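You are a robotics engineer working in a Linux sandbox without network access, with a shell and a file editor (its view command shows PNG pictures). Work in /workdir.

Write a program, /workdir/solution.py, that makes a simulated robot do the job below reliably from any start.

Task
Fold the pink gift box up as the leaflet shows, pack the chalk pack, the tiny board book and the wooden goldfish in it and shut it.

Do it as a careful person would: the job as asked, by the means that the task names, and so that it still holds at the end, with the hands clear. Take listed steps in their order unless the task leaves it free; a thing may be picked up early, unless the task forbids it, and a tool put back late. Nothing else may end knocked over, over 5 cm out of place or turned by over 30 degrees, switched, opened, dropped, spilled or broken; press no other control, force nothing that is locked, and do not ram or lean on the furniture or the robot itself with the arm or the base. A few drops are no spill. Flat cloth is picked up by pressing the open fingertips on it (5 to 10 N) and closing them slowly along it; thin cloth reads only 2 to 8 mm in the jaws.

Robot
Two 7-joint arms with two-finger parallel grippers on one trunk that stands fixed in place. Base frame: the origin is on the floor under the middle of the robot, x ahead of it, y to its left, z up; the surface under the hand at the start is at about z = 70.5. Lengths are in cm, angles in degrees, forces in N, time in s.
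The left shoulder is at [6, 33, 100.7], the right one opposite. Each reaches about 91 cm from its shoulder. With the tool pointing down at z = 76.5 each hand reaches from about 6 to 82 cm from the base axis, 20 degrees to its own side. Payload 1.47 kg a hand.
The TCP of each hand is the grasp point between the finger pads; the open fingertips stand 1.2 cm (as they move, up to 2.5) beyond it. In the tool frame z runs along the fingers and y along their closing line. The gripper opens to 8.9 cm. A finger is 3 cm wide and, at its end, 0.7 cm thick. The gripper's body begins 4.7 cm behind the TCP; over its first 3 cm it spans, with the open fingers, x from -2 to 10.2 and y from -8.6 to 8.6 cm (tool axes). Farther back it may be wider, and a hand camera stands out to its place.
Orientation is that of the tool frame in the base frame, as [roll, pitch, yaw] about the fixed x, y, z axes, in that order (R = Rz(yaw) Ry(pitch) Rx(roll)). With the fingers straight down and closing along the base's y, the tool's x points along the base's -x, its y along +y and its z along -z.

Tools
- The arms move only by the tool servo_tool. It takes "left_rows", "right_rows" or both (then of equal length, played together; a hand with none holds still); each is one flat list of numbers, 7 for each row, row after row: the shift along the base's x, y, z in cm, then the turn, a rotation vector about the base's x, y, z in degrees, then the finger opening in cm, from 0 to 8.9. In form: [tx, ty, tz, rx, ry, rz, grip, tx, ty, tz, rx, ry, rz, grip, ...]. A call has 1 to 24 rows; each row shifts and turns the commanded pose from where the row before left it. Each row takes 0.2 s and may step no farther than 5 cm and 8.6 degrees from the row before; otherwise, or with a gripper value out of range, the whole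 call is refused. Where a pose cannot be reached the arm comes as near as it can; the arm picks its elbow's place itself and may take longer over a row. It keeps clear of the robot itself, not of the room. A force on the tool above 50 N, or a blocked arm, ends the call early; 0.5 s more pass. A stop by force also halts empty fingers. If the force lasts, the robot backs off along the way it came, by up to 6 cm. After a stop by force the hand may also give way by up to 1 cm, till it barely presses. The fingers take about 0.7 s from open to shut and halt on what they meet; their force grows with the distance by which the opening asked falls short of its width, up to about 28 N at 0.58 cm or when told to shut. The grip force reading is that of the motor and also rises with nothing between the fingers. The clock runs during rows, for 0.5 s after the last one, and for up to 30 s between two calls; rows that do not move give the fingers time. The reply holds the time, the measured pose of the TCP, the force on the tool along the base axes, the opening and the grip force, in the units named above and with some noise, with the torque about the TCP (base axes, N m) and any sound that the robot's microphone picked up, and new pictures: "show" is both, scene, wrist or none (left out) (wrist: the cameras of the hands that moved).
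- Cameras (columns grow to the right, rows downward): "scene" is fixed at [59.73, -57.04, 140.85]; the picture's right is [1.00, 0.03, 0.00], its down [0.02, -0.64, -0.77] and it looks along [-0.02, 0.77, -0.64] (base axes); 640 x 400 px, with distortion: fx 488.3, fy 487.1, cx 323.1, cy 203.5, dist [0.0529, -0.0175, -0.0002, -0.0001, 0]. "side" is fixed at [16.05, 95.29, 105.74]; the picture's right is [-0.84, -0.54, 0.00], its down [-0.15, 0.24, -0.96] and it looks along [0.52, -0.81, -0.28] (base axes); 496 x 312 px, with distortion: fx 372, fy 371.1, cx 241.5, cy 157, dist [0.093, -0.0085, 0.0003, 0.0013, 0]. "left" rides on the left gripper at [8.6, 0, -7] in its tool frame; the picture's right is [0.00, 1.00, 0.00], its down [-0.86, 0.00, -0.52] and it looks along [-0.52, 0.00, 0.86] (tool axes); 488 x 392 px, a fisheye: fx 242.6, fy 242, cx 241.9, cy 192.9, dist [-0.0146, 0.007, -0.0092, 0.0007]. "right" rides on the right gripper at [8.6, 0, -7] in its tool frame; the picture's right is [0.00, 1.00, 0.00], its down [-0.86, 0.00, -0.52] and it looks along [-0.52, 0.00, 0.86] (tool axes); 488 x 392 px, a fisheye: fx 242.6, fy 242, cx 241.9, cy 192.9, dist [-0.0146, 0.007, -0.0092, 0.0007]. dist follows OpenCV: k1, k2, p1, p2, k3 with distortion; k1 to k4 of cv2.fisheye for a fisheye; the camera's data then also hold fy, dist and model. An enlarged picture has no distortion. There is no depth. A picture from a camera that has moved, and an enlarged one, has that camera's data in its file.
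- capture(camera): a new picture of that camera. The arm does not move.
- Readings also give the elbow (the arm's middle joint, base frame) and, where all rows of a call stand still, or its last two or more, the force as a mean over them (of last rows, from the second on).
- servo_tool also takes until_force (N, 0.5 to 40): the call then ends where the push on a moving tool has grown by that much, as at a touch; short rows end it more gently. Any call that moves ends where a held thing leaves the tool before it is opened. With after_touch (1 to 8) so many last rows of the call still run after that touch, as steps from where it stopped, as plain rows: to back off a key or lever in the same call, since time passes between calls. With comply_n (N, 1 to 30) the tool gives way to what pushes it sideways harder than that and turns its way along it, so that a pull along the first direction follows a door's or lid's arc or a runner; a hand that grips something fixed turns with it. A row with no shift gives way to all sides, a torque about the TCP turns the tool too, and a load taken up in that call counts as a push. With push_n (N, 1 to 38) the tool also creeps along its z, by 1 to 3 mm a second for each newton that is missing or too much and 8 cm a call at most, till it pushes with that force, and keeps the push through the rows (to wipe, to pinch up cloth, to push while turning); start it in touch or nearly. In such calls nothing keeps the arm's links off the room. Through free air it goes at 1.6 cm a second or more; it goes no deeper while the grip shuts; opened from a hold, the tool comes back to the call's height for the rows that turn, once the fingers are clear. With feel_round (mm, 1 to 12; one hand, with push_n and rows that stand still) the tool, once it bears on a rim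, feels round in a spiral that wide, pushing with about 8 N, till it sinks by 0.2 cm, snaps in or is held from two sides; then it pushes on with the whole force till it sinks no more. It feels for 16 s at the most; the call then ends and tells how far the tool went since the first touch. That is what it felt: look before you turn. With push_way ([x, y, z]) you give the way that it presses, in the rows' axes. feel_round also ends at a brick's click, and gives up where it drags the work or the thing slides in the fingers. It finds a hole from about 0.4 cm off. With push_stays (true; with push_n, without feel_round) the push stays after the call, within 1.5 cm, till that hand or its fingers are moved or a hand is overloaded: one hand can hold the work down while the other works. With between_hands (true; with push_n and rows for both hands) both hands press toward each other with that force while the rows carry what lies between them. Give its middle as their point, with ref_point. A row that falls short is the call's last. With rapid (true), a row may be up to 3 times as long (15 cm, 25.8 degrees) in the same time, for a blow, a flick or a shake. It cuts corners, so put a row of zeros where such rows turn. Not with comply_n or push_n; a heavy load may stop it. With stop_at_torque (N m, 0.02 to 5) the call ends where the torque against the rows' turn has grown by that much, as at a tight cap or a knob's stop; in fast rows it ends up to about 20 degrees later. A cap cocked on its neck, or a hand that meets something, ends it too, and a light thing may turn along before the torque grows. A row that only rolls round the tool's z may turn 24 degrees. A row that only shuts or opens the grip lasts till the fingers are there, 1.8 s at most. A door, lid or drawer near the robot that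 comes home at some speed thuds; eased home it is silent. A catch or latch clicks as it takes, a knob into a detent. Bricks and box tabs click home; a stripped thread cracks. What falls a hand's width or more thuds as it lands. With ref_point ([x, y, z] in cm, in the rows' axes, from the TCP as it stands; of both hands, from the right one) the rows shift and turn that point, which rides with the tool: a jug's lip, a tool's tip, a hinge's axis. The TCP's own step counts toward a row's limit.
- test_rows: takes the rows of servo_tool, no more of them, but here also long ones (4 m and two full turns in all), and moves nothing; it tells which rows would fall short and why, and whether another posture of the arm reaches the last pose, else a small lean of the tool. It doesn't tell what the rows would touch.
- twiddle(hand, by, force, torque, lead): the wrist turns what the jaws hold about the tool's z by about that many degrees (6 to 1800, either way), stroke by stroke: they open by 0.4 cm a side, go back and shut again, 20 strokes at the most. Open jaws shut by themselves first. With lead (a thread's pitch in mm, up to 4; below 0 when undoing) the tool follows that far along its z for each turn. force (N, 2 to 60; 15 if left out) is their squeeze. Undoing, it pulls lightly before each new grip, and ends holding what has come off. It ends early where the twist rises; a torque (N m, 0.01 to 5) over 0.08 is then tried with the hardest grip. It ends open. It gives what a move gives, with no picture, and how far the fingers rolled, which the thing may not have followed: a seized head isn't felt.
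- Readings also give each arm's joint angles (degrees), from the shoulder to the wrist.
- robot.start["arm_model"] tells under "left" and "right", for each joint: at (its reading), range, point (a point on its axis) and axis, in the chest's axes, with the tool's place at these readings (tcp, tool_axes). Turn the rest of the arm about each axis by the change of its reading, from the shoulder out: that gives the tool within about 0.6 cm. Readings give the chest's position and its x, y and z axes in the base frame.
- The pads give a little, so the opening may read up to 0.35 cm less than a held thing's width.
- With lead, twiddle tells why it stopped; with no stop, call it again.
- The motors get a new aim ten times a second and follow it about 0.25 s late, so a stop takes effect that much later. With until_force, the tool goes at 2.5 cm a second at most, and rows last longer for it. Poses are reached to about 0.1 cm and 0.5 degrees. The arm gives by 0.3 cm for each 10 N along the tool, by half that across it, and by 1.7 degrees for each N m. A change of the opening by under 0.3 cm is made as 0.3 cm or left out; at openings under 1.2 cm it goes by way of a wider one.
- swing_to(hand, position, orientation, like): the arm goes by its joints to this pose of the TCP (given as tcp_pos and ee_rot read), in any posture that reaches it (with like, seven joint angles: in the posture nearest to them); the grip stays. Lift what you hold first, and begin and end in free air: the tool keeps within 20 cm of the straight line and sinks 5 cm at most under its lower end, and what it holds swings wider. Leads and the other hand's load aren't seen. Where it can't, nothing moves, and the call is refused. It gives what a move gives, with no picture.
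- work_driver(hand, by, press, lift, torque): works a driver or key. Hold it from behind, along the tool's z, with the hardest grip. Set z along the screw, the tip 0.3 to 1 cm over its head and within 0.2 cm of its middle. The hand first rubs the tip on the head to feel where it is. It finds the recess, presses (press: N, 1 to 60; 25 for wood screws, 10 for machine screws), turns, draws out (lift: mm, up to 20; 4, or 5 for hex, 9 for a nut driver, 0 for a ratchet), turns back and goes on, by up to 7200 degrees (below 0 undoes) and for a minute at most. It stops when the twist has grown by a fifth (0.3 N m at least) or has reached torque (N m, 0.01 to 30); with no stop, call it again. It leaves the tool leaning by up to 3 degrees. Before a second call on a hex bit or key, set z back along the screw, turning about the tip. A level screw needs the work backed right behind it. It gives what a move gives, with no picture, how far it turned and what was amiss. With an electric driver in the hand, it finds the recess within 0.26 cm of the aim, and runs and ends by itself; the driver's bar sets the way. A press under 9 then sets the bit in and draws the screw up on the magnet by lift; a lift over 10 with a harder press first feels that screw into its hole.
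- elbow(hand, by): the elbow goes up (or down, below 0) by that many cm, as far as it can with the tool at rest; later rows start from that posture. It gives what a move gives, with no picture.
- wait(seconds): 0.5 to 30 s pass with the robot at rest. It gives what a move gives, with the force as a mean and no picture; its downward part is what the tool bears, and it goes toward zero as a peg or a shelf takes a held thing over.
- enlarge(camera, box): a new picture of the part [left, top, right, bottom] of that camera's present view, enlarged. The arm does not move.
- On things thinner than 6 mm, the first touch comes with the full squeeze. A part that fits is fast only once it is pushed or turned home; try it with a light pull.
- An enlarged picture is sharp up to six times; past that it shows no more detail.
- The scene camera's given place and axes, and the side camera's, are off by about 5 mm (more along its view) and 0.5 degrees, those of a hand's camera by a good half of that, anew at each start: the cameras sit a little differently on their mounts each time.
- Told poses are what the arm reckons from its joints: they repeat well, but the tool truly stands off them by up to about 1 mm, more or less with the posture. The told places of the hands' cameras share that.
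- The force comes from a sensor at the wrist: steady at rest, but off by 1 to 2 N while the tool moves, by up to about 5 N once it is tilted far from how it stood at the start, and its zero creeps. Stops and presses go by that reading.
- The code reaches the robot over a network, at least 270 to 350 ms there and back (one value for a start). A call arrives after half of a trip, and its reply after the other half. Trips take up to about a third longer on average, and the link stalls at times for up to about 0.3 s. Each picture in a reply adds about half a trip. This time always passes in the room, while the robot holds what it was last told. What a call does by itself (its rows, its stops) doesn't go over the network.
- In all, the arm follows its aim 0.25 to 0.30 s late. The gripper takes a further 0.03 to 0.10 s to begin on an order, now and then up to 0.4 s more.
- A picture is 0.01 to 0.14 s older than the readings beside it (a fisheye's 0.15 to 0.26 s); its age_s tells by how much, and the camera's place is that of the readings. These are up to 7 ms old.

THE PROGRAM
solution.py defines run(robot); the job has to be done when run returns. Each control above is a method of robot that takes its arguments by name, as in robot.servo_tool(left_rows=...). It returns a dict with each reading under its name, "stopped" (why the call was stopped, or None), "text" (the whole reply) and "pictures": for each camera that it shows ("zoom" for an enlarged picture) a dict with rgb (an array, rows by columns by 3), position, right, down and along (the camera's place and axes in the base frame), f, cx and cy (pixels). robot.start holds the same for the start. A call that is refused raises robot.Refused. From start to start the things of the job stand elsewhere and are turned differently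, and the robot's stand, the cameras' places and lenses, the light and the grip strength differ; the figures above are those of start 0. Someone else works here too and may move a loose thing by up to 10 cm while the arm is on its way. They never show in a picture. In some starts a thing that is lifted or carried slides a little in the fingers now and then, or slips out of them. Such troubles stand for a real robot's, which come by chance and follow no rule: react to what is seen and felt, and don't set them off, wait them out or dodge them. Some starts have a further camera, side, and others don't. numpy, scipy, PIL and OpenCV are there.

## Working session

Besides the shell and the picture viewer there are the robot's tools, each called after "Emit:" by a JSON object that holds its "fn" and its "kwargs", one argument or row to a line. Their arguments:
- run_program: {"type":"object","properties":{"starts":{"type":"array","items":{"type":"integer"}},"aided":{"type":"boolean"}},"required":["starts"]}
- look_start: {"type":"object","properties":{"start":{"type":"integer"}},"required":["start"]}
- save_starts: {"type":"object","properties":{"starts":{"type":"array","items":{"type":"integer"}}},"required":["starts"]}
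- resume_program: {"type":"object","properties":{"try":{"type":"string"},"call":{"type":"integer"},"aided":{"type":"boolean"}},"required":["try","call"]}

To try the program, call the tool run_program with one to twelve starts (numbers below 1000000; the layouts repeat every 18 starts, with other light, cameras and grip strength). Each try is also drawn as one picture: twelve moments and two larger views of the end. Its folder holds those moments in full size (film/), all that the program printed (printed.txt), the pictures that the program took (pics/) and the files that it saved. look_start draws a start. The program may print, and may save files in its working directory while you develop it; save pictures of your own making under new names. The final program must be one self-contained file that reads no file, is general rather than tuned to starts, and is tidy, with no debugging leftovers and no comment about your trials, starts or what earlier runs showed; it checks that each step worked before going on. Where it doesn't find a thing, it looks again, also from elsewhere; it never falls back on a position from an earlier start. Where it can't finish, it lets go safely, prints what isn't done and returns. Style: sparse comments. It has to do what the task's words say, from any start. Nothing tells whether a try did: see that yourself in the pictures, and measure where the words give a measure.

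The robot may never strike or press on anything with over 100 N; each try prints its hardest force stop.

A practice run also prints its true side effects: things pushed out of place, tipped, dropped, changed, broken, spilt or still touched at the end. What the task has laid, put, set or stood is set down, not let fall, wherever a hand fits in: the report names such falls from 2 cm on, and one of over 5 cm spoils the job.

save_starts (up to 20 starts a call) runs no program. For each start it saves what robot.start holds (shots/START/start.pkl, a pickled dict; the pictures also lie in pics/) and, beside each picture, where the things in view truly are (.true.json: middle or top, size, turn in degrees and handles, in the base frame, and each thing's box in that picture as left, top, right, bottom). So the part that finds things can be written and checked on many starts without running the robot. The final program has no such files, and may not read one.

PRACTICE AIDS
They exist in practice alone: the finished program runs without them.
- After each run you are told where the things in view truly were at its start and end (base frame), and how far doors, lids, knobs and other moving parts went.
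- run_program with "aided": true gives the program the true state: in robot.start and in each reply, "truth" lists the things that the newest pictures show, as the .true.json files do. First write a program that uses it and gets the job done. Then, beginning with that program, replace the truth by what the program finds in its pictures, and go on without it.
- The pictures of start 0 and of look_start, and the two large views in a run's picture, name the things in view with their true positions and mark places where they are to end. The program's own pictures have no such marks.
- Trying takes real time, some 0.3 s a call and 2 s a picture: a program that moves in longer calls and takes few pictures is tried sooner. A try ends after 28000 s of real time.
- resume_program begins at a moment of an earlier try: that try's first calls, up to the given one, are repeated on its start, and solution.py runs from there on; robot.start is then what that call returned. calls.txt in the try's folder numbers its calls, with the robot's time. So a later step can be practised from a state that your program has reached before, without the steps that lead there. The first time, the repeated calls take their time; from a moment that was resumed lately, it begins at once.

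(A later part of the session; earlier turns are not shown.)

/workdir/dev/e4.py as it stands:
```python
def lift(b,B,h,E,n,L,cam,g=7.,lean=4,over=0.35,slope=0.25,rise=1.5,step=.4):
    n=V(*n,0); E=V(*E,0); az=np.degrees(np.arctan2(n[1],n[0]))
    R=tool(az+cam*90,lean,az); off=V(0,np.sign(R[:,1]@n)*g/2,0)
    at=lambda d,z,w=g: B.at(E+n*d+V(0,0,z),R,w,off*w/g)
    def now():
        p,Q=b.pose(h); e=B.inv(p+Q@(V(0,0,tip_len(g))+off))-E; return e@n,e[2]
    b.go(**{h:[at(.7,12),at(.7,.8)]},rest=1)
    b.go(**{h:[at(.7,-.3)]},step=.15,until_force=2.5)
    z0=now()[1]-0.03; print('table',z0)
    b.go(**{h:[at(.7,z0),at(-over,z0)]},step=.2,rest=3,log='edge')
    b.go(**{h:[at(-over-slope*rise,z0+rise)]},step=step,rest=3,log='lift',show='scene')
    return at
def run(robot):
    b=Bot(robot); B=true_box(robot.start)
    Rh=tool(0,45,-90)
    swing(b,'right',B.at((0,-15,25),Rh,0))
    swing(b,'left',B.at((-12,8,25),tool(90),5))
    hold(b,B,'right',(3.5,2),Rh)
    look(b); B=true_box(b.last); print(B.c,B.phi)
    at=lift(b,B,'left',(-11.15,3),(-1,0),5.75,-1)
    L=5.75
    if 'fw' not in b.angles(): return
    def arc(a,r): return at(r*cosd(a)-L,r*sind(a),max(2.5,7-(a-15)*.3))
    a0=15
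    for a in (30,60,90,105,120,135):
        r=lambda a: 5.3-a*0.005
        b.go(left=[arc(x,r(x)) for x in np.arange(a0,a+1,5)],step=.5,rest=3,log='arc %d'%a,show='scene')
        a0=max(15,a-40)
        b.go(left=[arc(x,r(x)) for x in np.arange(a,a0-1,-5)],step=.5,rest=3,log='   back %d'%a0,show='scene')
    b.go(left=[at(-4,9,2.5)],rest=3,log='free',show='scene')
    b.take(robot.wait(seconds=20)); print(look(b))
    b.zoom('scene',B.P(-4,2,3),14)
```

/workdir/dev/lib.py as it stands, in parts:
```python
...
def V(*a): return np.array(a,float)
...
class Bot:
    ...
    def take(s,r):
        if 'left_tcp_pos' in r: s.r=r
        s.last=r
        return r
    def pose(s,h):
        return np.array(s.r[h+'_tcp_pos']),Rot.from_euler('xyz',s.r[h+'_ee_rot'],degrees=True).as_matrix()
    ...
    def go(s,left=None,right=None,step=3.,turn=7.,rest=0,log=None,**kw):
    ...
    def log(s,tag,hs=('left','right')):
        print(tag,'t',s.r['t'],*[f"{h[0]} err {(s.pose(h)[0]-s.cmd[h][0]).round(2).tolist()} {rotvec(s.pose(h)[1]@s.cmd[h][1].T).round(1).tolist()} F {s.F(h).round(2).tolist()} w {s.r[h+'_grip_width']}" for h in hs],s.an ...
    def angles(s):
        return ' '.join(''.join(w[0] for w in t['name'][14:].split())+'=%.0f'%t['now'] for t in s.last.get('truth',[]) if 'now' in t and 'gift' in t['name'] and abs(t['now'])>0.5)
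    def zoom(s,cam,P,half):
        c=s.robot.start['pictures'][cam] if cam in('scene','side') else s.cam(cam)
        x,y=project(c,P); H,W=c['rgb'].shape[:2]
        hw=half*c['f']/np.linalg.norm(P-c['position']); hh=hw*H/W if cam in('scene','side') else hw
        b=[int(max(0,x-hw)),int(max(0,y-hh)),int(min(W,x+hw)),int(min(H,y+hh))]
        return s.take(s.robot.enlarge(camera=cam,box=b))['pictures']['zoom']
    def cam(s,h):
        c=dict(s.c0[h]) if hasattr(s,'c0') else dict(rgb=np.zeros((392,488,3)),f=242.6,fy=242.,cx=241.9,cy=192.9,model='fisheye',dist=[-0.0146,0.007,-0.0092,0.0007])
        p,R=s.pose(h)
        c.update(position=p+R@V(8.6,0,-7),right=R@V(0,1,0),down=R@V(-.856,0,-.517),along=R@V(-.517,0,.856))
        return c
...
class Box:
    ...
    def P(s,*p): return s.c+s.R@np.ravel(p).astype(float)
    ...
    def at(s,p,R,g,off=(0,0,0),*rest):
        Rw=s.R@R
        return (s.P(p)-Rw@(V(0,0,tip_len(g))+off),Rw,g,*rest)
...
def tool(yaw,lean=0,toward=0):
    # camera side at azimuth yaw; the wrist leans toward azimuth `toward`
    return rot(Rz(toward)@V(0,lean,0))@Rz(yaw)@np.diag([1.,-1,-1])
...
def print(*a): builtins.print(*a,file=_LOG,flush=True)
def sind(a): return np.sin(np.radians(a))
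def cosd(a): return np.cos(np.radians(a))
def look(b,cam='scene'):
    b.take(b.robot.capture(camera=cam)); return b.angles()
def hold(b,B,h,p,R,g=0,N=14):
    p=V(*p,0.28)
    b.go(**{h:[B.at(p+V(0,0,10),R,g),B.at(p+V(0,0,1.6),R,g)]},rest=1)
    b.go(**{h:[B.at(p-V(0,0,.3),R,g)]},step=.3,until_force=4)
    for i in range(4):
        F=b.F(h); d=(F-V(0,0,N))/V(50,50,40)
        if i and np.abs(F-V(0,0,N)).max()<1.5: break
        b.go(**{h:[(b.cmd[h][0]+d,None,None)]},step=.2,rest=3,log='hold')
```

Emit:
{"fn": "run_program", "kwargs": {
  "starts": [11],
  "aided": true
}}

```text
start 11: the program ran to its end; ended at 33 s after 13 calls; force stops 0; side effects: gift box is still touched; picture: runs/011_start11/film.png
truly, at the start (base frame, cm): pink gift box middle [59.7, 20.1, 70.6], turned -92.0 degrees; chalk pack middle [56.6, -21.5, 71.9], turned 86.0 degrees; pink gift box inside top [60.1, 20.1, 70.8], turned -92.0 degrees; tiny board book middle [61.0, -10.7, 71.9], turned 103.0 degrees; wooden goldfish middle [65.5, -21.7, 71.9], turned 99.0 degrees; pink gift box front wall middle [51.4, 20.3, 70.6], turned to 0.0 degrees (shut 90.0, open 0.0); pink gift box right front ear middle [51.2, 9.4, 70.6], turned to -0.0 degrees (shut 90.0, open 0.0); pink gift box left front ear middle [51.9, 31.2, 70.6], turned to -0.0 degrees (shut 90.0, open 0.0); pink gift box right outer wall middle [59.4, 8.3, 70.6], turned to -0.0 degrees (shut 90.0, open 0.0); wooden play tray middle [61.0, -15.2, 71.2], turned 91.0 degrees; pink gift box right wall top middle [59.3, 5.1, 70.6], turned to 0.0 degrees (shut 90.0, open 0.0); pink gift box right inner wall middle [59.2, 1.9, 70.6], turned to 0.0 degrees (shut 90.0, open 0.0); pink gift box left outer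 wall middle [60.0, 31.8, 70.6], turned to -0.0 degrees (shut 90.0, open 0.0); pink gift box back wall middle [68.0, 19.8, 70.6], turned to -0.0 degrees (shut 90.0, open 0.0); pink gift box left wall top middle [60.1, 35.1, 70.6], turned to 0.0 degrees (shut 90.0, open 0.0); pink gift box right back ear middle [67.6, 9.0, 70.6], turned to 0.0 degrees (shut 90.0, open 0.0)
truly, at the end (base frame, cm): pink gift box middle [60.2, 20.1, 70.6], turned -92.0 degrees; chalk pack middle [56.6, -21.5, 71.9], turned 86.0 degrees; pink gift box inside top [60.6, 20.1, 70.8], turned -92.0 degrees; tiny board book middle [61.0, -10.7, 71.9], turned 103.0 degrees; wooden goldfish middle [65.5, -21.7, 71.9], turned 99.0 degrees; pink gift box front wall middle [51.9, 20.4, 70.7], turned to 0.0 degrees (shut 90.0, open 0.0); pink gift box back wall middle [68.5, 19.8, 70.6], turned to -0.0 degrees (shut 90.0, open 0.0); pink gift box left front ear middle [52.4, 31.2, 70.7], turned to 0.0 degrees (shut 90.0, open 0.0); pink gift box left back ear middle [68.7, 30.6, 70.7], turned to 0.0 degrees (shut 90.0, open 0.0); pink gift box left outer wall middle [60.6, 31.8, 70.7], turned to 0.0 degrees (shut 90.0, open 0.0); pink gift box right back ear middle [68.0, 8.9, 70.7], turned to 0.0 degrees (shut 90.0, open 0.0); pink gift box right outer wall middle [59.8, 8.3, 70.7], turned to 0.0 degrees (shut 90.0, open 0.0); pink gift box lid middle [76.6, 19.5, 70.7], turned to 0.0 degrees (shut 90.0, open 0.0); left birch drawer middle [63.1, 19.4, 59.1], slid to 0.0 (shut 0.0, open 30.4); pink gift box right front ear middle [51.6, 9.5, 70.7], turned to 0.0 degrees (shut 90.0, open 0.0); pink gift box left wall top middle [60.7, 35.1, 70.7], turned to -0.0 degrees (shut 90.0, open 0.0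)
truly, parts that move: pink gift box front wall turns from 90 (shut) to 0 (open) degrees: 0 at the start, 0 to 0 on the way, 0 at the end; pink gift box right front ear turns from 90 (shut) to 0 (open) degrees: -0 at the start, -0 to -0 on the way, 0 at the end; pink gift box left front ear turns from 90 (shut) to 0 (open) degrees: -0 at the start, -0 to -0 on the way, 0 at the end; pink gift box right outer wall turns from 90 (shut) to 0 (open) degrees: -0 at the start, -0 to -0 on the way, 0 at the end; pink gift box right wall top turns from 90 (shut) to 0 (open) degrees: 0 at the start, 0 to 0 on the way, -0 at the end; pink gift box right inner wall turns from 90 (shut) to 0 (open) degrees: 0 at the start, 0 to 0 on the way, 0 at the end; pink gift box left outer wall turns from 90 (shut) to 0 (open) degrees: -0 at the start, -0 to -0 on the way, 0 at the end; pink gift box back wall turns from 90 (shut) to 0 (open) degrees: -0 at the start, -0 to -0 on the way, -0 at the end
```

```bash
cd /workdir; cat $(ls -d runs/* | tail -1)/log.txt | cut -c1-230
```

```text
swing right [24. 22.  0. 99. 55. 51. -7.] 0.0 [23.9, 21.8, -0.1, 98.6, 54.4, 51.6, -6.5]
swing left [  6.  -9.   0. 125.   0.  64.  94.] 0.0 [9.9, -9.5, -3.6, 125.4, -0.6, 63.8, 94.5]
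   stopped: stopped in row 7 (right hand): the force on the tool changed by as much as was asked; the 
hold t 16.9 r err [0.02, 0.02, 0.34] [0.2, -0.1, -0.2] F [0.37, -0.82, 3.78] w 0.0 
hold t 18.8 r err [0.02, 0.05, 0.6] [0.3, -0.1, -0.2] F [-1.76, -2.61, 7.53] w 0.0 
hold t 20.4 r err [0.07, 0.1, 0.76] [0.4, -0.1, -0.2] F [-3.08, -2.71, 9.6] w 0.0 
hold t 22.1 r err [0.13, 0.15, 0.87] [0.5, -0.3, -0.2] F [-1.79, -1.99, 10.26] w 0.0 
[59.8 20.1 70.5] -2.0
   stopped: stopped in row 7 (left hand): the force on the tool changed by as much as was asked; the c
table 0.022004054999002848
edge t 30.7 l err [0.04, -0.01, 0.04] [-0.0, -0.1, -0.1] F [-1.0, -0.18, 1.74] w 7.03 
lift t 33.0 l err [0.05, -0.02, -0.03] [-0.0, -0.2, -0.1] F [-0.11, 0.01, -0.07] w 7.0 
```

```bash
cd /workdir; python3 - <<'E'
s=open('/workdir/dev/lib.py').read()
i=s.index('    for i in range(4):\n        F=b.F(h)')
s=s[:i]+'''    d=np.zeros(3)
    for i in range(3):
        b.take(b.robot.servo_tool(**{h+'_rows':[*(d/2),0,0,0,g]*2+([0]*6+[g])*(10 if i==0 else 4)},push_n=N,push_way=[0,0,-1],push_stays=True)); b.log('hold',[h])
        F=b.F(h); d=V(F[0],F[1],0)/35
        if np.hypot(*F[:2])<1.5: break
    b.cmd[h]=b.pose(h)
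'''
s=s.replace("g=0,N=14","g=0,N=18")
open('/workdir/dev/lib.py','w').write(s)
s=open('/workdir/dev/e4.py').read()
s=s.replace("rest=3,log='edge')","rest=3); b.log('edge')")
open('/workdir/dev/e4.py','w').write(s)
E
cat dev/lib.py dev/e4.py > solution.py
```

```text
(no output)
```

Emit:
{"fn": "run_program", "kwargs": {
  "starts": [11],
  "aided": true
}}

```text
start 11: the program ran to its end; ended at 103 s after 28 calls; force stops 0; side effects: gift box is still touched; picture: runs/012_start11/film.png
truly, at the start (base frame, cm): pink gift box middle [59.7, 20.1, 70.6], turned -92.0 degrees; chalk pack middle [56.6, -21.5, 71.9], turned 86.0 degrees; pink gift box inside top [60.1, 20.1, 70.8], turned -92.0 degrees; tiny board book middle [61.0, -10.7, 71.9], turned 103.0 degrees; wooden goldfish middle [65.5, -21.7, 71.9], turned 99.0 degrees; pink gift box front wall middle [51.4, 20.3, 70.6], turned to 0.0 degrees (shut 90.0, open 0.0); pink gift box right front ear middle [51.2, 9.4, 70.6], turned to -0.0 degrees (shut 90.0, open 0.0); pink gift box left front ear middle [51.9, 31.2, 70.6], turned to -0.0 degrees (shut 90.0, open 0.0); pink gift box right outer wall middle [59.4, 8.3, 70.6], turned to -0.0 degrees (shut 90.0, open 0.0); wooden play tray middle [61.0, -15.2, 71.2], turned 91.0 degrees; pink gift box right wall top middle [59.3, 5.1, 70.6], turned to 0.0 degrees (shut 90.0, open 0.0); pink gift box right inner wall middle [59.2, 1.9, 70.6], turned to 0.0 degrees (shut 90.0, open 0.0); pink gift box left outer wall middle [60.0, 31.8, 70.6], turned to -0.0 degrees (shut 90.0, open 0.0); pink gift box back wall middle [68.0, 19.8, 70.6], turned to -0.0 degrees (shut 90.0, open 0.0); pink gift box left wall top middle [60.1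, 35.1, 70.6], turned to 0.0 degrees (shut 90.0, open 0.0); pink gift box right back ear middle [67.6, 9.0, 70.6], turned to 0.0 degrees (shut 90.0, open 0.0)
truly, at the end (base frame, cm): pink gift box middle [60.4, 20.3, 70.6], turned -92.0 degrees; chalk pack middle [56.6, -21.5, 71.9], turned 86.0 degrees; pink gift box inside top [60.8, 20.3, 70.8], turned -92.0 degrees; tiny board book middle [61.0, -10.7, 71.9], turned 103.0 degrees; wooden goldfish middle [65.5, -21.7, 71.9], turned 99.0 degrees; pink gift box back wall middle [68.7, 20.0, 70.7], turned to 0.0 degrees (shut 90.0, open 0.0); pink gift box front wall middle [52.1, 20.6, 70.7], turned to 0.0 degrees (shut 90.0, open 0.0); pink gift box left back ear middle [69.0, 30.8, 70.7], turned to 0.0 degrees (shut 90.0, open 0.0); pink gift box left outer wall middle [60.8, 32.0, 70.7], turned to 0.2 degrees (shut 90.0, open 0.0); pink gift box right back ear middle [68.1, 9.1, 70.7], turned to 0.0 degrees (shut 90.0, open 0.0); pink gift box right outer wall middle [59.9, 8.6, 70.7], turned to 0.1 degrees (shut 90.0, open 0.0); pink gift box lid middle [76.8, 19.6, 70.7], turned to 0.0 degrees (shut 90.0, open 0.0); left birch drawer middle [63.1, 19.4, 59.1], slid to 0.0 (shut 0.0, open 30.4); pink gift box left front ear middle [52.6, 31.5, 70.7], turned to 0.0 degrees (shut 90.0, open 0.0); pink gift box left wall top middle [61.0, 35.3, 70.7], turned to -0.0 degrees (shut 90.0, open 0.0); pink gift box right wall top middle [59.7, 5.3, 70.7], turned to -0.0 degrees (shut 90.0, open 0.0)
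truly, parts that move: pink gift box front wall turns from 90 (shut) to 0 (open) degrees: 0 at the start, 0 to 10.2 on the way, 0 at the end; pink gift box right front ear turns from 90 (shut) to 0 (open) degrees: -0 at the start, -0 to -0 on the way, -0 at the end; pink gift box left front ear turns from 90 (shut) to 0 (open) degrees: -0 at the start, -0 to -0 on the way, 0 at the end; pink gift box right outer wall turns from 90 (shut) to 0 (open) degrees: -0 at the start, -0 to 0.1 on the way, 0.1 at the end; pink gift box right wall top turns from 90 (shut) to 0 (open) degrees: 0 at the start, 0 to 0 on the way, -0 at the end; pink gift box right inner wall turns from 90 (shut) to 0 (open) degrees: 0 at the start, 0 to 0 on the way, 0 at the end; pink gift box left outer wall turns from 90 (shut) to 0 (open) degrees: -0 at the start, -0 to 0.2 on the way, 0.2 at the end; pink gift box back wall turns from 90 (shut) to 0 (open) degrees: -0 at the start, -0 to 0.5 on the way, 0 at the end
```

```bash
cd /workdir; cat $(ls -d runs/* | tail -1)/log.txt | cut -c1-230
```

```text
swing right [24. 22.  0. 99. 55. 51. -7.] 0.0 [24.1, 21.7, -0.3, 98.7, 54.4, 51.4, -6.6]
swing left [  6.  -9.   0. 125.   0.  64.  94.] 0.0 [9.9, -9.5, -3.6, 125.5, -0.6, 63.7, 94.6]
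   stopped: stopped in row 7 (right hand): the force on the tool changed by as much as was asked; the 
hold t 18.2 r err [0.3, 0.19, -0.02] [0.8, -0.6, 0.1] F [-3.74, -3.93, 15.4] w 0.0 
hold t 20.2 r err [0.3, 0.19, -0.02] [1.1, -0.7, 0.0] F [-1.87, -1.81, 17.5] w 0.0 
hold t 22.3 r err [0.29, 0.19, -0.02] [1.2, -0.8, 0.0] F [-0.03, -0.71, 17.57] w 0.0 
[60.  20.3 70.5] -2.0
   stopped: stopped in row 8 (left hand): the force on the tool changed by as much as was asked; the c
table 0.04200405499901308
edge t 31.1 l err [-0.31, -0.06, -0.03] [0.0, 0.4, 0.2] F [-4.64, -0.1, 2.71] w 7.12 r err [0.0, 0.0, 0.0] [0.0, 0.0, 0.0] F [-0.27, -1.03, 18.23] w 0.0 
lift t 33.4 l err [-0.5, 0.03, -0.36] [0.1, 0.4, 0.1] F [-5.57, 0.29, -2.29] w 7.08 fw=10
arc 30 t 36.5 l err [-0.05, -0.0, -0.06] [-0.1, -0.1, -0.3] F [0.12, 0.11, -0.12] w 2.48 
   back 15 t 39.5 l err [-0.02, 0.01, -0.01] [-0.1, 0.0, -0.3] F [0.02, 0.15, -0.01] w 7.0 
arc 60 t 43.8 l err [-0.05, -0.03, 0.02] [-0.1, -0.3, 0.0] F [-0.01, -0.13, -0.11] w 2.48 
   back 20 t 47.6 l err [-0.06, 0.0, 0.04] [-0.0, -0.2, -0.1] F [-0.27, 0.05, 0.05] w 5.52 
arc 90 t 52.7 l err [-0.08, -0.03, -0.01] [-0.0, -0.4, -0.1] F [-0.05, -0.23, 0.1] w 2.48 
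   back 50 t 56.1 l err [-0.09, -0.06, 0.04] [-0.0, -0.4, -0.1] F [0.1, 0.09, 0.12] w 2.48 
arc 105 t 60.2 l err [-0.11, 0.02, -0.03] [-0.0, -0.4, -0.1] F [0.14, -0.08, 0.16] w 2.48 
   back 65 t 63.6 l err [-0.01, -0.04, 0.01] [-0.0, -0.4, -0.1] F [0.34, -0.07, 0.0] w 2.48 
arc 120 t 67.7 l err [-0.09, 0.04, -0.01] [-0.0, -0.4, 0.0] F [0.21, 0.12, 0.16] w 2.48 
   back 80 t 71.2 l err [-0.05, 0.04, -0.02] [-0.0, -0.4, 0.0] F [0.21, -0.08, 0.15] w 2.48 
arc 135 t 75.2 l err [-0.11, 0.02, -0.01] [-0.0, -0.4, 0.0] F [0.05, -0.03, 0.19] w 2.48 
   back 95 t 78.7 l err [-0.05, 0.02, -0.03] [-0.0, -0.4, 0.0] F [0.23, -0.17, -0.01] w 2.48 
free t 80.7 l err [-0.05, 0.02, 0.0] [-0.0, -0.4, 0.0] F [-0.14, -0.03, 0.14] w 2.48 
```

```bash
cd /workdir; python3 - <<'E'
s=open('/workdir/dev/e4.py').read()
i=s.index("    b.go(**{h:[at(-over-slope"); j=s.index("    return at")
s=s[:i]+'''    b.go(**{h:[at((L-over)*cosd(a)-L,z0+(L-over)*sind(a)+.15) for a in np.arange(4,41,4)]},step=step,rest=3,log='lift',show='scene')
'''+s[j:]
s=s.replace("g=7.,lean=4,over=0.35","g=5.5,lean=5,over=0.45").replace("(3.5,2),Rh)","(2.5,2),Rh,N=25)")
i=s.index("    def arc(a,r)")
s=s[:i]+'''    def arc(a,r,w=5.5): return at(r*cosd(a)-L+.14*sind(a),r*sind(a)+.14-.14*cosd(a),w)
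    b.go(left=[at(-2.2,3.5)],step=.4,rest=3,log='on',show='scene')
    b.go(left=[at(0.5,3.2),at(0.5,2,2.5)],step=.4,rest=3,log='off',show='scene')
    a0=35
    for a in (60,75,90,105,120,135):
        b.go(left=[arc(x,4.6,2.5) for x in np.arange(a0,a+1,5)],step=.5,rest=5,log='arc %d'%a,show='scene')
        b.go(left=[arc(x,4.6,2.5) for x in (a-5,a-10)],step=.5,rest=5,log='     -10',show='scene')
        a0=max(25,a-55)
        b.go(left=[arc(x,4.6,2.5) for x in np.arange(a-10,a0-1,-5)],step=.5,rest=3,log='     back %d'%a0,show='scene')
    b.go(left=[at(-4,9,2.5)],rest=3,log='free',show='scene')
    b.take(robot.wait(seconds=20)); print(look(b))
    b.zoom('scene',B.P(-4,2,3),14)
'''
open('/workdir/dev/e4.py','w').write(s)
E
cat dev/lib.py dev/e4.py > solution.py
```

```text
(no output)
```

Emit:
{"fn": "run_program", "kwargs": {
  "starts": [11],
  "aided": true
}}

```text
start 11: the program ran to its end; ended at 36 s after 12 calls; force stops 0; side effects: gift box is still touched; picture: runs/013_start11/film.png
truly, at the start (base frame, cm): pink gift box middle [59.7, 20.1, 70.6], turned -92.0 degrees; chalk pack middle [56.6, -21.5, 71.9], turned 86.0 degrees; pink gift box inside top [60.1, 20.1, 70.8], turned -92.0 degrees; tiny board book middle [61.0, -10.7, 71.9], turned 103.0 degrees; wooden goldfish middle [65.5, -21.7, 71.9], turned 99.0 degrees; pink gift box front wall middle [51.4, 20.3, 70.6], turned to 0.0 degrees (shut 90.0, open 0.0); pink gift box right front ear middle [51.2, 9.4, 70.6], turned to -0.0 degrees (shut 90.0, open 0.0); pink gift box left front ear middle [51.9, 31.2, 70.6], turned to -0.0 degrees (shut 90.0, open 0.0); pink gift box right outer wall middle [59.4, 8.3, 70.6], turned to -0.0 degrees (shut 90.0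, open 0.0); wooden play tray middle [61.0, -15.2, 71.2], turned 91.0 degrees; pink gift box right wall top middle [59.3, 5.1, 70.6], turned to 0.0 degrees (shut 90.0, open 0.0); pink gift box right inner wall middle [59.2, 1.9, 70.6], turned to 0.0 degrees (shut 90.0, open 0.0); pink gift box left outer wall middle [60.0, 31.8, 70.6], turned to -0.0 degrees (shut 90.0, open 0.0); pink gift box back wall middle [68.0, 19.8, 70.6], turned to -0.0 degrees (shut 90.0, open 0.0); pink gift box left wall top middle [60.1, 35.1, 70.6], turned to 0.0 degrees (shut 90.0, open 0.0); pink gift box right back ear middle [67.6, 9.0, 70.6], turned to 0.0 degrees (shut 90.0, open 0.0)
truly, at the end (base frame, cm): pink gift box middle [60.1, 20.5, 70.6], turned -92.0 degrees; chalk pack middle [56.6, -21.5, 71.9], turned 86.0 degrees; pink gift box inside top [60.5, 20.4, 70.8], turned -92.0 degrees; tiny board book middle [61.0, -10.7, 71.9], turned 103.0 degrees; wooden goldfish middle [65.5, -21.7, 71.9], turned 99.0 degrees; pink gift box back wall middle [68.4, 20.2, 70.7], turned to 0.0 degrees (shut 90.0, open 0.0); pink gift box front wall middle [51.9, 20.7, 70.6], turned to -0.0 degrees (shut 90.0, open 0.0); pink gift box left front ear middle [52.3, 31.5, 70.7], turned to 0.0 degrees (shut 90.0, open 0.0); pink gift box left outer wall middle [60.5, 32.2, 70.7], turned to 0.1 degrees (shut 90.0, open 0.0); pink gift box left back ear middle [68.6, 31.1, 70.7], turned to 0.0 degrees (shut 90.0, open 0.0); pink gift box right outer wall middle [59.8, 8.7, 70.7], turned to 0.1 degrees (shut 90.0, open 0.0); pink gift box right back ear middle [68.0, 9.4, 70.7], turned to 0.1 degrees (shut 90.0, open 0.0); left birch drawer middle [63.1, 19.4, 59.1], slid to 0.0 (shut 0.0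, open 30.4); pink gift box lid middle [76.6, 20.0, 70.7], turned to -0.0 degrees (shut 90.0, open 0.0); pink gift box left wall top middle [60.6, 35.4, 70.7], turned to -0.0 degrees (shut 90.0, open 0.0); pink gift box right front ear middle [51.7, 9.8, 70.7], turned to 0.0 degrees (shut 90.0, open 0.0)
truly, parts that move: pink gift box front wall turns from 90 (shut) to 0 (open) degrees: 0 at the start, 0 to 0 on the way, -0 at the end; pink gift box right front ear turns from 90 (shut) to 0 (open) degrees: -0 at the start, -0 to -0 on the way, 0 at the end; pink gift box left front ear turns from 90 (shut) to 0 (open) degrees: -0 at the start, -0 to -0 on the way, 0 at the end; pink gift box right outer wall turns from 90 (shut) to 0 (open) degrees: -0 at the start, -0 to 0.1 on the way, 0.1 at the end; pink gift box right wall top turns from 90 (shut) to 0 (open) degrees: 0 at the start, 0 to 0 on the way, -0 at the end; pink gift box right inner wall turns from 90 (shut) to 0 (open) degrees: 0 at the start, 0 to 0 on the way, 0 at the end; pink gift box left outer wall turns from 90 (shut) to 0 (open) degrees: -0 at the start, -0 to 0.1 on the way, 0.1 at the end; pink gift box back wall turns from 90 (shut) to 0 (open) degrees: -0 at the start, -0 to -0 on the way, 0 at the end
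```

```bash
cd /workdir; cat $(ls -d runs/* | tail -1)/log.txt | cut -c1-230 | tail -n +4
```

```text
hold t 18.2 r err [0.5, 0.3, -0.01] [1.2, -0.8, -0.1] F [-5.71, -6.17, 20.82] w 0.0 
hold t 20.3 r err [0.49, 0.29, -0.01] [1.6, -1.2, -0.1] F [-1.29, -1.04, 24.16] w 0.0 
hold t 22.4 r err [0.49, 0.29, -0.01] [1.6, -1.2, -0.2] F [-1.72, -1.36, 25.0] w 0.0 
[60.1 20.5 70.5] -2.0
   stopped: stopped in row 7 (left hand): the force on the tool changed by as much as was asked; the c
table 0.07024832012609863
edge t 31.8 l err [-0.37, 0.03, -0.05] [0.0, 0.4, 0.0] F [-5.24, -0.38, 3.42] w 5.64 r err [0.0, 0.0, 0.0] [-0.0, -0.1, 0.0] F [-1.59, -1.36, 25.15] w 0.0 
lift t 35.5 l err [-0.04, -0.04, -0.05] [-0.1, -0.2, -0.1] F [0.05, -0.06, 0.01] w 5.52 
```

```bash
cd /workdir; cat > dev/e5.py <<'E'
def run(robot):
    b=Bot(robot); B=Box((60.1,20.5),-2); b.grip['left']=g=5.5; b.grip['right']=0; h='left'
    n=V(-1,0,0); E=V(-11.15,3,0); R=tool(90,5,180); off=V(0,np.sign(R[:,1]@n)*g/2,0)
    at=lambda d,z,w=g: B.at(E+n*d+V(0,0,z),R,w,off*w/g)
    b.cmd[h]=at(-.45,.07)[:2]
    L=5.75
    for a in (1,2,3,4,6,8,10,12,14,16,18,20,23,26,30,35,40):
        r=L-.45-min(.25,a*.03)
        b.go(left=[at(r*cosd(a)-L,.07+r*sind(a)+a*.015*(a<20)+.3*(a>=20))],step=.2,rest=3,log='a %d'%a,show='scene')
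        if a>8 and 'fw' not in b.angles(): return
    def arc(a,r,w=5.5): return at(r*cosd(a)-L+.14*sind(a),r*sind(a)+.14-.14*cosd(a),w)
    b.go(left=[at(-2.4,3.5)],step=.4,rest=3,log='on',show='scene')
    b.go(left=[at(0.5,3.2),at(0.5,2,2.5)],step=.4,rest=3,log='off',show='scene')
    a0=30
    for a in (60,75,90,105,120,135):
        b.go(left=[arc(x,4.6,2.5) for x in np.arange(a0,a+1,5)],step=.5,rest=5,log='arc %d'%a,show='scene')
        b.go(left=[arc(x,4.6,2.5) for x in (a-5,a-10)],step=.5,rest=5,log='     -10',show='scene')
        a0=max(25,a-55)
        b.go(left=[arc(x,4.6,2.5) for x in np.arange(a-10,a0-1,-5)],step=.5,rest=3,log='     back %d'%a0,show='scene')
    b.go(left=[at(-4,9,2.5)],rest=3,log='free',show='scene')
    b.take(robot.wait(seconds=20)); print(look(b))
    b.zoom('scene',B.P(-4,2,3),14)
E
cat dev/lib.py dev/e5.py > solution.py
```

```text
(no output)
```

Emit:
{"fn": "resume_program", "kwargs": {
  "try": "013_start11",
  "call": 11,
  "aided": true
}}

```text
start 11: the program ran to its end; ended at 56 s after 12 calls; force stops 0; side effects: gift box is still touched; picture: runs/014_start11/film.png
truly, at the start (base frame, cm): pink gift box middle [59.7, 20.1, 70.6], turned -92.0 degrees; chalk pack middle [56.6, -21.5, 71.9], turned 86.0 degrees; pink gift box inside top [60.1, 20.1, 70.8], turned -92.0 degrees; tiny board book middle [61.0, -10.7, 71.9], turned 103.0 degrees; wooden goldfish middle [65.5, -21.7, 71.9], turned 99.0 degrees; pink gift box front wall middle [51.4, 20.3, 70.6], turned to 0.0 degrees (shut 90.0, open 0.0); pink gift box right front ear middle [51.2, 9.4, 70.6], turned to -0.0 degrees (shut 90.0, open 0.0); pink gift box left front ear middle [51.9, 31.2, 70.6], turned to -0.0 degrees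 (shut 90.0, open 0.0); pink gift box right outer wall middle [59.4, 8.3, 70.6], turned to -0.0 degrees (shut 90.0, open 0.0); wooden play tray middle [61.0, -15.2, 71.2], turned 91.0 degrees; pink gift box right wall top middle [59.3, 5.1, 70.6], turned to 0.0 degrees (shut 90.0, open 0.0); pink gift box right inner wall middle [59.2, 1.9, 70.6], turned to 0.0 degrees (shut 90.0, open 0.0); pink gift box left outer wall middle [60.0, 31.8, 70.6], turned to -0.0 degrees (shut 90.0, open 0.0); pink gift box back wall middle [68.0, 19.8, 70.6], turned to -0.0 degrees (shut 90.0, open 0.0); pink gift box left wall top middle [60.1, 35.1, 70.6], turned to 0.0 degrees (shut 90.0, open 0.0); pink gift box right back ear middle [67.6, 9.0, 70.6], turned to 0.0 degrees (shut 90.0, open 0.0)
truly, at the end (base frame, cm): pink gift box middle [60.2, 20.5, 70.6], turned -92.0 degrees; chalk pack middle [56.6, -21.5, 71.9], turned 86.0 degrees; pink gift box inside top [60.6, 20.5, 70.8], turned -92.0 degrees; tiny board book middle [61.0, -10.7, 71.9], turned 103.0 degrees; wooden goldfish middle [65.5, -21.7, 71.9], turned 99.0 degrees; pink gift box front wall middle [51.9, 20.7, 70.6], turned to -0.0 degrees (shut 90.0, open 0.0); pink gift box back wall middle [68.5, 20.2, 70.7], turned to 0.0 degrees (shut 90.0, open 0.0); pink gift box left front ear middle [52.4, 31.6, 70.7], turned to 0.0 degrees (shut 90.0, open 0.0); pink gift box left outer wall middle [60.6, 32.2, 70.7], turned to 0.1 degrees (shut 90.0, open 0.0); pink gift box left back ear middle [68.7, 31.1, 70.7], turned to 0.0 degrees (shut 90.0, open 0.0); pink gift box right outer wall middle [59.8, 8.7, 70.7], turned to 0.1 degrees (shut 90.0, open 0.0); pink gift box right back ear middle [68.0, 9.3, 70.7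], turned to 0.1 degrees (shut 90.0, open 0.0); left birch drawer middle [63.1, 19.4, 59.1], slid to 0.0 (shut 0.0, open 30.4); pink gift box lid middle [76.6, 19.9, 70.7], turned to -0.0 degrees (shut 90.0, open 0.0); pink gift box right front ear middle [51.7, 9.9, 70.7], turned to 0.0 degrees (shut 90.0, open 0.0); pink gift box left wall top middle [60.7, 35.4, 70.7], turned to -0.0 degrees (shut 90.0, open 0.0)
truly, parts that move: pink gift box front wall turns from 90 (shut) to 0 (open) degrees: 0 at the start, 0 to 13.3 on the way, -0 at the end; pink gift box right front ear turns from 90 (shut) to 0 (open) degrees: -0 at the start, -0 to -0 on the way, 0 at the end; pink gift box left front ear turns from 90 (shut) to 0 (open) degrees: -0 at the start, -0 to -0 on the way, 0 at the end; pink gift box right outer wall turns from 90 (shut) to 0 (open) degrees: -0 at the start, -0 to 0.1 on the way, 0.1 at the end; pink gift box right wall top turns from 90 (shut) to 0 (open) degrees: 0 at the start, 0 to 0 on the way, -0 at the end; pink gift box right inner wall turns from 90 (shut) to 0 (open) degrees: 0 at the start, 0 to 0 on the way, 0 at the end; pink gift box left outer wall turns from 90 (shut) to 0 (open) degrees: -0 at the start, -0 to 0.1 on the way, 0.1 at the end; pink gift box back wall turns from 90 (shut) to 0 (open) degrees: -0 at the start, -0 to -0 on the way, 0 at the end
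```

```bash
cd /workdir; cat $(ls -d runs/* | tail -1)/log.txt | cut -c1-230
```

```text
a 1 t 33.5 l err [-0.37, 0.02, -0.14] [0.0, 0.4, -0.0] F [-5.5, -0.84, 1.82] w 5.64 
a 2 t 35.4 l err [-0.41, 0.02, -0.23] [0.0, 0.4, -0.0] F [-5.21, -0.95, 0.18] w 5.64 
a 3 t 37.2 l err [-0.46, 0.01, -0.28] [0.0, 0.4, -0.0] F [-5.15, 0.44, -0.21] w 5.64 fw=1
a 4 t 39.1 l err [-0.47, 0.02, -0.31] [0.0, 0.4, -0.0] F [-5.06, 0.48, -0.38] w 5.64 fw=2
a 6 t 41.1 l err [-0.55, 0.03, -0.4] [0.0, 0.5, 0.0] F [-6.24, 0.1, -0.82] w 5.64 fw=3
a 8 t 43.2 l err [-0.57, 0.03, -0.44] [0.0, 0.6, 0.0] F [-7.58, -0.25, -0.95] w 5.69 fw=4
a 10 t 45.3 l err [-0.58, 0.07, -0.41] [0.0, 0.5, 0.0] F [-6.61, 0.2, -1.2] w 5.64 fw=7
a 12 t 47.4 l err [-0.54, 0.05, -0.45] [0.0, 0.6, 0.0] F [-7.31, 0.75, -1.3] w 5.69 fw=8
a 14 t 49.5 l err [-0.57, 0.07, -0.43] [0.0, 0.6, -0.1] F [-6.6, -0.41, -1.54] w 5.64 fw=10
a 16 t 51.5 l err [-0.56, 0.07, -0.47] [0.0, 0.5, -0.1] F [-5.77, 1.24, -2.11] w 5.64 fw=12
a 18 t 53.6 l err [-0.56, 0.08, -0.55] [0.0, 0.6, -0.1] F [-6.89, 0.87, -2.24] w 5.64 fw=13
a 20 t 55.6 l err [-0.01, -0.01, -0.08] [-0.1, -0.3, -0.1] F [0.07, -0.08, -0.06] w 5.52 
```

```bash
cd /workdir; python3 - <<'E'
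s=open('/workdir/dev/e5.py').read()
s=s.replace("""    for a in (1,2,3,4,6,8,10,12,14,16,18,20,23,26,30,35,40):
        r=L-.45-min(.25,a*.03)
        b.go(left=[at(r*cosd(a)-L,.07+r*sind(a)+a*.015*(a<20)+.3*(a>=20))],step=.2,rest=3,log='a %d'%a,show='scene')
""","""    for a in (0,4,8,12,16,20,24,28,32,36,40,45,50):
        r=L-.8-min(.6,a*.05)
        b.go(left=[at(r*cosd(a)-L,.07+r*sind(a)+min(.6,a*.06))],step=.2,rest=3,log='a %d'%a,show='scene')
""").replace("at(-2.4,3.5)","at(-3.4,3.9)")
open('/workdir/dev/e5.py','w').write(s)
E
cat dev/lib.py dev/e5.py > solution.py
```

```text
(no output)
```

Emit:
{"fn": "resume_program", "kwargs": {
  "try": "013_start11",
  "call": 11,
  "aided": true
}}

```text
start 11: the program crashed; ended at 154 s after 36 calls; force stops 0; side effects: gift box is still touched; picture: runs/015_start11/film.png
truly, at the start (base frame, cm): pink gift box middle [59.7, 20.1, 70.6], turned -92.0 degrees; chalk pack middle [56.6, -21.5, 71.9], turned 86.0 degrees; pink gift box inside top [60.1, 20.1, 70.8], turned -92.0 degrees; tiny board book middle [61.0, -10.7, 71.9], turned 103.0 degrees; wooden goldfish middle [65.5, -21.7, 71.9], turned 99.0 degrees; pink gift box front wall middle [51.4, 20.3, 70.6], turned to 0.0 degrees (shut 90.0, open 0.0); pink gift box right front ear middle [51.2, 9.4, 70.6], turned to -0.0 degrees (shut 90.0, open 0.0); pink gift box left front ear middle [51.9, 31.2, 70.6], turned to -0.0 degrees (shut 90.0, open 0.0); pink gift box right outer wall middle [59.4, 8.3, 70.6], turned to -0.0 degrees (shut 90.0, open 0.0); wooden play tray middle [61.0, -15.2, 71.2], turned 91.0 degrees; pink gift box right wall top middle [59.3, 5.1, 70.6], turned to 0.0 degrees (shut 90.0, open 0.0); pink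 gift box right inner wall middle [59.2, 1.9, 70.6], turned to 0.0 degrees (shut 90.0, open 0.0); pink gift box left outer wall middle [60.0, 31.8, 70.6], turned to -0.0 degrees (shut 90.0, open 0.0); pink gift box back wall middle [68.0, 19.8, 70.6], turned to -0.0 degrees (shut 90.0, open 0.0); pink gift box left wall top middle [60.1, 35.1, 70.6], turned to 0.0 degrees (shut 90.0, open 0.0); pink gift box right back ear middle [67.6, 9.0, 70.6], turned to 0.0 degrees (shut 90.0, open 0.0)
truly, at the end (base frame, cm): pink gift box middle [60.7, 20.4, 70.6], turned -93.0 degrees; chalk pack middle [56.6, -21.5, 71.9], turned 86.0 degrees; pink gift box inside top [61.1, 20.4, 70.8], turned -93.0 degrees; tiny board book middle [61.0, -10.7, 71.9], turned 103.0 degrees; wooden goldfish middle [65.5, -21.7, 71.9], turned 99.0 degrees; pink gift box back wall middle [69.0, 20.0, 70.7], turned to 0.1 degrees (shut 90.0, open 0.0); pink gift box front wall middle [52.6, 20.8, 71.4], turned to 15.6 degrees (shut 90.0, open 0.0); pink gift box left outer wall middle [61.3, 32.2, 70.7], turned to 0.1 degrees (shut 90.0, open 0.0); pink gift box right outer wall middle [60.2, 8.7, 70.7], turned to 0.1 degrees (shut 90.0, open 0.0); pink gift box left back ear middle [69.4, 30.9, 70.7], turned to 0.1 degrees (shut 90.0, open 0.0); pink gift box right back ear middle [68.3, 9.2, 70.7], turned to 0.1 degrees (shut 90.0, open 0.0); pink gift box left front ear middle [53.2, 31.6, 71.4], turned to 0.0 degrees (shut 90.0, open 0.0); left birch drawer middle [63.1, 19.4, 59.1], slid to 0.0 (shut 0.0, open 30.4); pink gift box lid middle [77.1, 19.6, 70.7], turned to -0.1 degrees (shut 90.0, open 0.0); pink gift box left wall top middle [61.4, 35.4, 70.7], turned to -0.0 degrees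 (shut 90.0, open 0.0); pink gift box right front ear middle [52.1, 10.0, 71.4], turned to 0.0 degrees (shut 90.0, open 0.0)
truly, parts that move: pink gift box front wall turns from 90 (shut) to 0 (open) degrees: 0 at the start, 0 to 43 on the way, 15.6 at the end; pink gift box right front ear turns from 90 (shut) to 0 (open) degrees: -0 at the start, -0 to -0 on the way, 0 at the end; pink gift box left front ear turns from 90 (shut) to 0 (open) degrees: -0 at the start, -0 to -0 on the way, 0 at the end; pink gift box right outer wall turns from 90 (shut) to 0 (open) degrees: -0 at the start, -0 to 0.2 on the way, 0.1 at the end; pink gift box right wall top turns from 90 (shut) to 0 (open) degrees: 0 at the start, 0 to 0 on the way, 0 at the end; pink gift box right inner wall turns from 90 (shut) to 0 (open) degrees: 0 at the start, 0 to 0 on the way, 0 at the end; pink gift box left outer wall turns from 90 (shut) to 0 (open) degrees: -0 at the start, -0 to 0.1 on the way, 0.1 at the end; pink gift box back wall turns from 90 (shut) to 0 (open) degrees: -0 at the start, -0 to 0.1 on the way, 0.1 at the end
Traceback (most recent call last):
  File "solution.py", line 186, in run
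    b.zoom('scene',B.P(-4,2,3),14)
    ~~~~~~^^^^^^^^^^^^^^^^^^^^^^^^
  File "solution.py", line 67, in zoom
    c=s.robot.start['pictures'][cam] if cam in('scene','side') else s.cam(cam)
      ~~~~~~~~~~~~~~~~~~~~~~~~~^^^^^
KeyError: 'scene'
```

```bash
cd /workdir; cat $(ls -d runs/* | tail -1)/log.txt | cut -c1-230
```

```text
a 0 t 33.7 l err [-0.62, -0.0, -0.07] [0.0, 0.8, 0.0] F [-9.55, 0.0, 5.44] w 5.76 
a 4 t 36.1 l err [-0.73, 0.07, -0.44] [0.1, 0.8, -0.1] F [-9.15, 0.86, -0.51] w 5.71 fw=2
a 8 t 38.4 l err [-0.75, 0.1, -0.52] [0.1, 0.9, -0.1] F [-9.34, 1.11, -0.98] w 5.71 fw=6
a 12 t 40.6 l err [-0.81, 0.13, -0.53] [0.1, 1.0, -0.2] F [-10.95, 1.62, -1.0] w 5.71 fw=10
a 16 t 42.7 l err [-0.82, 0.15, -0.53] [0.1, 1.0, -0.2] F [-10.9, 1.37, -1.07] w 5.71 fw=13
a 20 t 44.8 l err [-0.82, 0.15, -0.56] [0.1, 1.0, -0.2] F [-10.44, 1.38, -1.36] w 5.71 fw=16
a 24 t 46.8 l err [-0.83, 0.13, -0.52] [0.1, 1.0, -0.2] F [-10.41, 1.15, -0.74] w 5.71 fw=19
a 28 t 48.9 l err [-0.82, 0.14, -0.52] [0.1, 1.1, -0.2] F [-11.24, 1.44, 0.16] w 5.76 fw=22
a 32 t 50.9 l err [-0.82, 0.16, -0.47] [0.1, 1.2, -0.2] F [-12.24, 1.37, 1.23] w 5.76 fw=26
a 36 t 53.0 l err [-0.75, 0.14, -0.29] [0.1, 1.1, -0.2] F [-11.94, 1.52, 2.38] w 5.76 fw=31
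a 40 t 55.1 l err [-0.77, 0.16, -0.34] [0.1, 1.1, -0.2] F [-12.06, 1.86, 3.37] w 5.8 fw=33
a 45 t 57.1 l err [-0.76, 0.12, -0.27] [0.1, 1.2, -0.3] F [-12.96, 1.68, 4.98] w 5.8 fw=38
a 50 t 59.2 l err [-0.65, 0.12, -0.1] [0.1, 1.2, -0.3] F [-13.16, 1.9, 7.18] w 5.83 fw=43
on t 61.2 l err [-0.03, 0.09, -0.06] [0.1, -0.3, -0.3] F [-1.13, 0.22, 1.13] w 5.47 fw=19
off t 65.9 l err [-0.08, -0.04, -0.03] [0.1, -0.2, -0.2] F [0.14, -0.08, 0.09] w 2.48 fw=19
arc 60 t 70.2 l err [-0.02, -0.05, -0.0] [0.1, -0.2, -0.2] F [0.05, 0.08, -0.11] w 2.48 fw=18
     -10 t 72.6 l err [-0.01, -0.05, -0.03] [0.1, -0.2, -0.2] F [0.23, 0.08, 0.05] w 2.48 fw=18
     back 25 t 75.5 l err [-0.05, -0.02, 0.01] [0.1, -0.2, -0.2] F [0.42, -0.03, 0.44] w 2.48 fw=16
arc 75 t 79.8 l err [-0.02, 0.05, 0.01] [0.1, -0.2, -0.2] F [-0.01, -0.11, -0.12] w 2.48 fw=16
     -10 t 82.2 l err [-0.03, -0.0, -0.03] [0.1, -0.2, -0.2] F [0.19, 0.02, 0.04] w 2.48 fw=16
     back 25 t 85.7 l err [-0.07, -0.01, -0.01] [0.1, -0.2, -0.2] F [0.23, 0.02, 0.03] w 2.48 fw=16
arc 90 t 90.5 l err [-0.03, -0.04, -0.07] [0.1, -0.2, -0.2] F [0.06, -0.14, 0.04] w 2.48 fw=16
     -10 t 93.0 l err [-0.07, -0.03, -0.01] [0.1, -0.2, -0.2] F [0.51, 0.11, -0.07] w 2.48 fw=16
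     back 35 t 96.6 l err [0.02, -0.04, -0.02] [0.1, -0.2, -0.2] F [-0.14, 0.06, 0.43] w 2.48 fw=16
arc 105 t 101.7 l err [-0.04, 0.03, -0.06] [0.1, -0.2, -0.2] F [-0.09, -0.06, -0.09] w 2.48 fw=16
     -10 t 104.2 l err [0.0, -0.01, -0.04] [0.1, -0.2, -0.2] F [0.02, -0.15, 0.0] w 2.48 fw=16
     back 50 t 107.8 l err [-0.03, 0.02, -0.05] [0.1, -0.2, -0.2] F [0.25, 0.04, 0.16] w 2.48 fw=16
arc 120 t 112.9 l err [-0.03, 0.07, -0.06] [0.1, -0.2, -0.2] F [0.05, -0.2, 0.22] w 2.48 fw=16
     -10 t 115.3 l err [-0.05, 0.02, -0.05] [0.1, -0.2, -0.2] F [0.08, 0.1, 0.09] w 2.48 fw=16
     back 65 t 119.0 l err [0.01, -0.02, -0.02] [0.1, -0.2, -0.2] F [0.24, 0.14, 0.06] w 2.48 fw=16
arc 135 t 124.0 l err [-0.02, 0.01, -0.06] [0.1, -0.2, -0.2] F [0.17, -0.1, 0.02] w 2.48 fw=16
     -10 t 126.5 l err [-0.02, 0.05, -0.03] [0.1, -0.2, -0.2] F [0.16, -0.16, -0.07] w 2.48 fw=16
     back 80 t 130.2 l err [-0.02, 0.03, -0.03] [0.1, -0.2, -0.2] F [0.04, 0.0, 0.09] w 2.48 fw=16
free t 132.2 l err [-0.1, -0.04, -0.04] [0.1, -0.2, -0.2] F [-0.21, 0.04, 0.03] w 2.48 fw=16
fw=16
```

```bash
cd /workdir; python3 - <<'E'
s=open('/workdir/dev/lib.py').read()
s=s.replace("        c=s.robot.start['pictures'][cam] if cam in('scene','side') else s.cam(cam)\n","""        if cam in('scene','side') and cam not in s.robot.start['pictures']: s.robot.start['pictures'][cam]=s.robot.capture(camera=cam)['pictures'][cam]
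        c=s.robot.start['pictures'][cam] if cam in('scene','side') else s.cam(cam)
""")
open('/workdir/dev/lib.py','w').write(s)
E
cat > dev/e6.py <<'E'
def run(robot):
    b=Bot(robot); B=Box((60.7,20.4),-3); b.grip['left']=g=2.5; b.grip['right']=0; h='left'
    n=V(-1,0,0); E=V(-11.15,3,0); R=tool(90,5,180); off=V(0,np.sign(R[:,1]@n)*g/2,0)
    at=lambda d,z,w=g: B.at(E+n*d+V(0,0,z),R,w,off*w/g)
    L=5.75
    def arc(a,r,w=2.5): return at(r*cosd(a)-L+.14*sind(a),r*sind(a)+.14-.14*cosd(a),w)
    def rep(tag,a):
        F=b.F(h); print(tag,a,'M=%.1f'%(4.4*(-F[0]*sind(a)-F[2]*cosd(a))),F.round(2),b.angles())
    b.go(left=[at(3.5,9),at(3.5,4)])
    # closed fingers, back of the finger pushes
    R=tool(90,25,180)
    b.go(left=[at(1,4,0),at(1,.6,0)],rest=2)
    b.go(left=[at(.3,.6,0)],rest=2,log='near',show='scene')
    def arc(a,r): return at(r*cosd(a)-L+.14*sind(a)+.55,r*sind(a)+.14-.14*cosd(a)-.25,0)
    b.go(left=[at(-.4,.9,0),at(-.6,2,0),at(-1.5,3,0)],step=.3,rest=2,log='under',show='scene')
    b.zoom('scene',B.P(-8,2,3),10)
    a0=40
    for a in (60,90,110,130):
        b.go(left=[arc(x,4.4) for x in np.arange(a0,a+1,5)],step=.5,rest=5,show='scene'); rep('to',a)
        for x in (a-8,a-16,a-24):
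            b.go(left=[arc(x,4.4)],step=.5,rest=5,show='scene'); rep('     back',x)
        a0=max(15,a-55)
        b.go(left=[arc(x,4.4) for x in np.arange(a-25,a0-1,-5)],step=.5,rest=3,show='scene'); rep('     free',a0)
        b.take(robot.wait(seconds=10)); print('     10 s later',look(b))
    b.go(left=[at(-2,9,0)],rest=3,log='free',show='scene')
    b.take(robot.wait(seconds=30)); print(look(b))
    b.zoom('scene',B.P(-4,2,3),14)
E
cat dev/lib.py dev/e6.py > solution.py; tail -3 runs/015_start11/calls.txt
```

```text
45 132.2 s servo_tool
46 153.2 s wait
47 153.6 s capture
```

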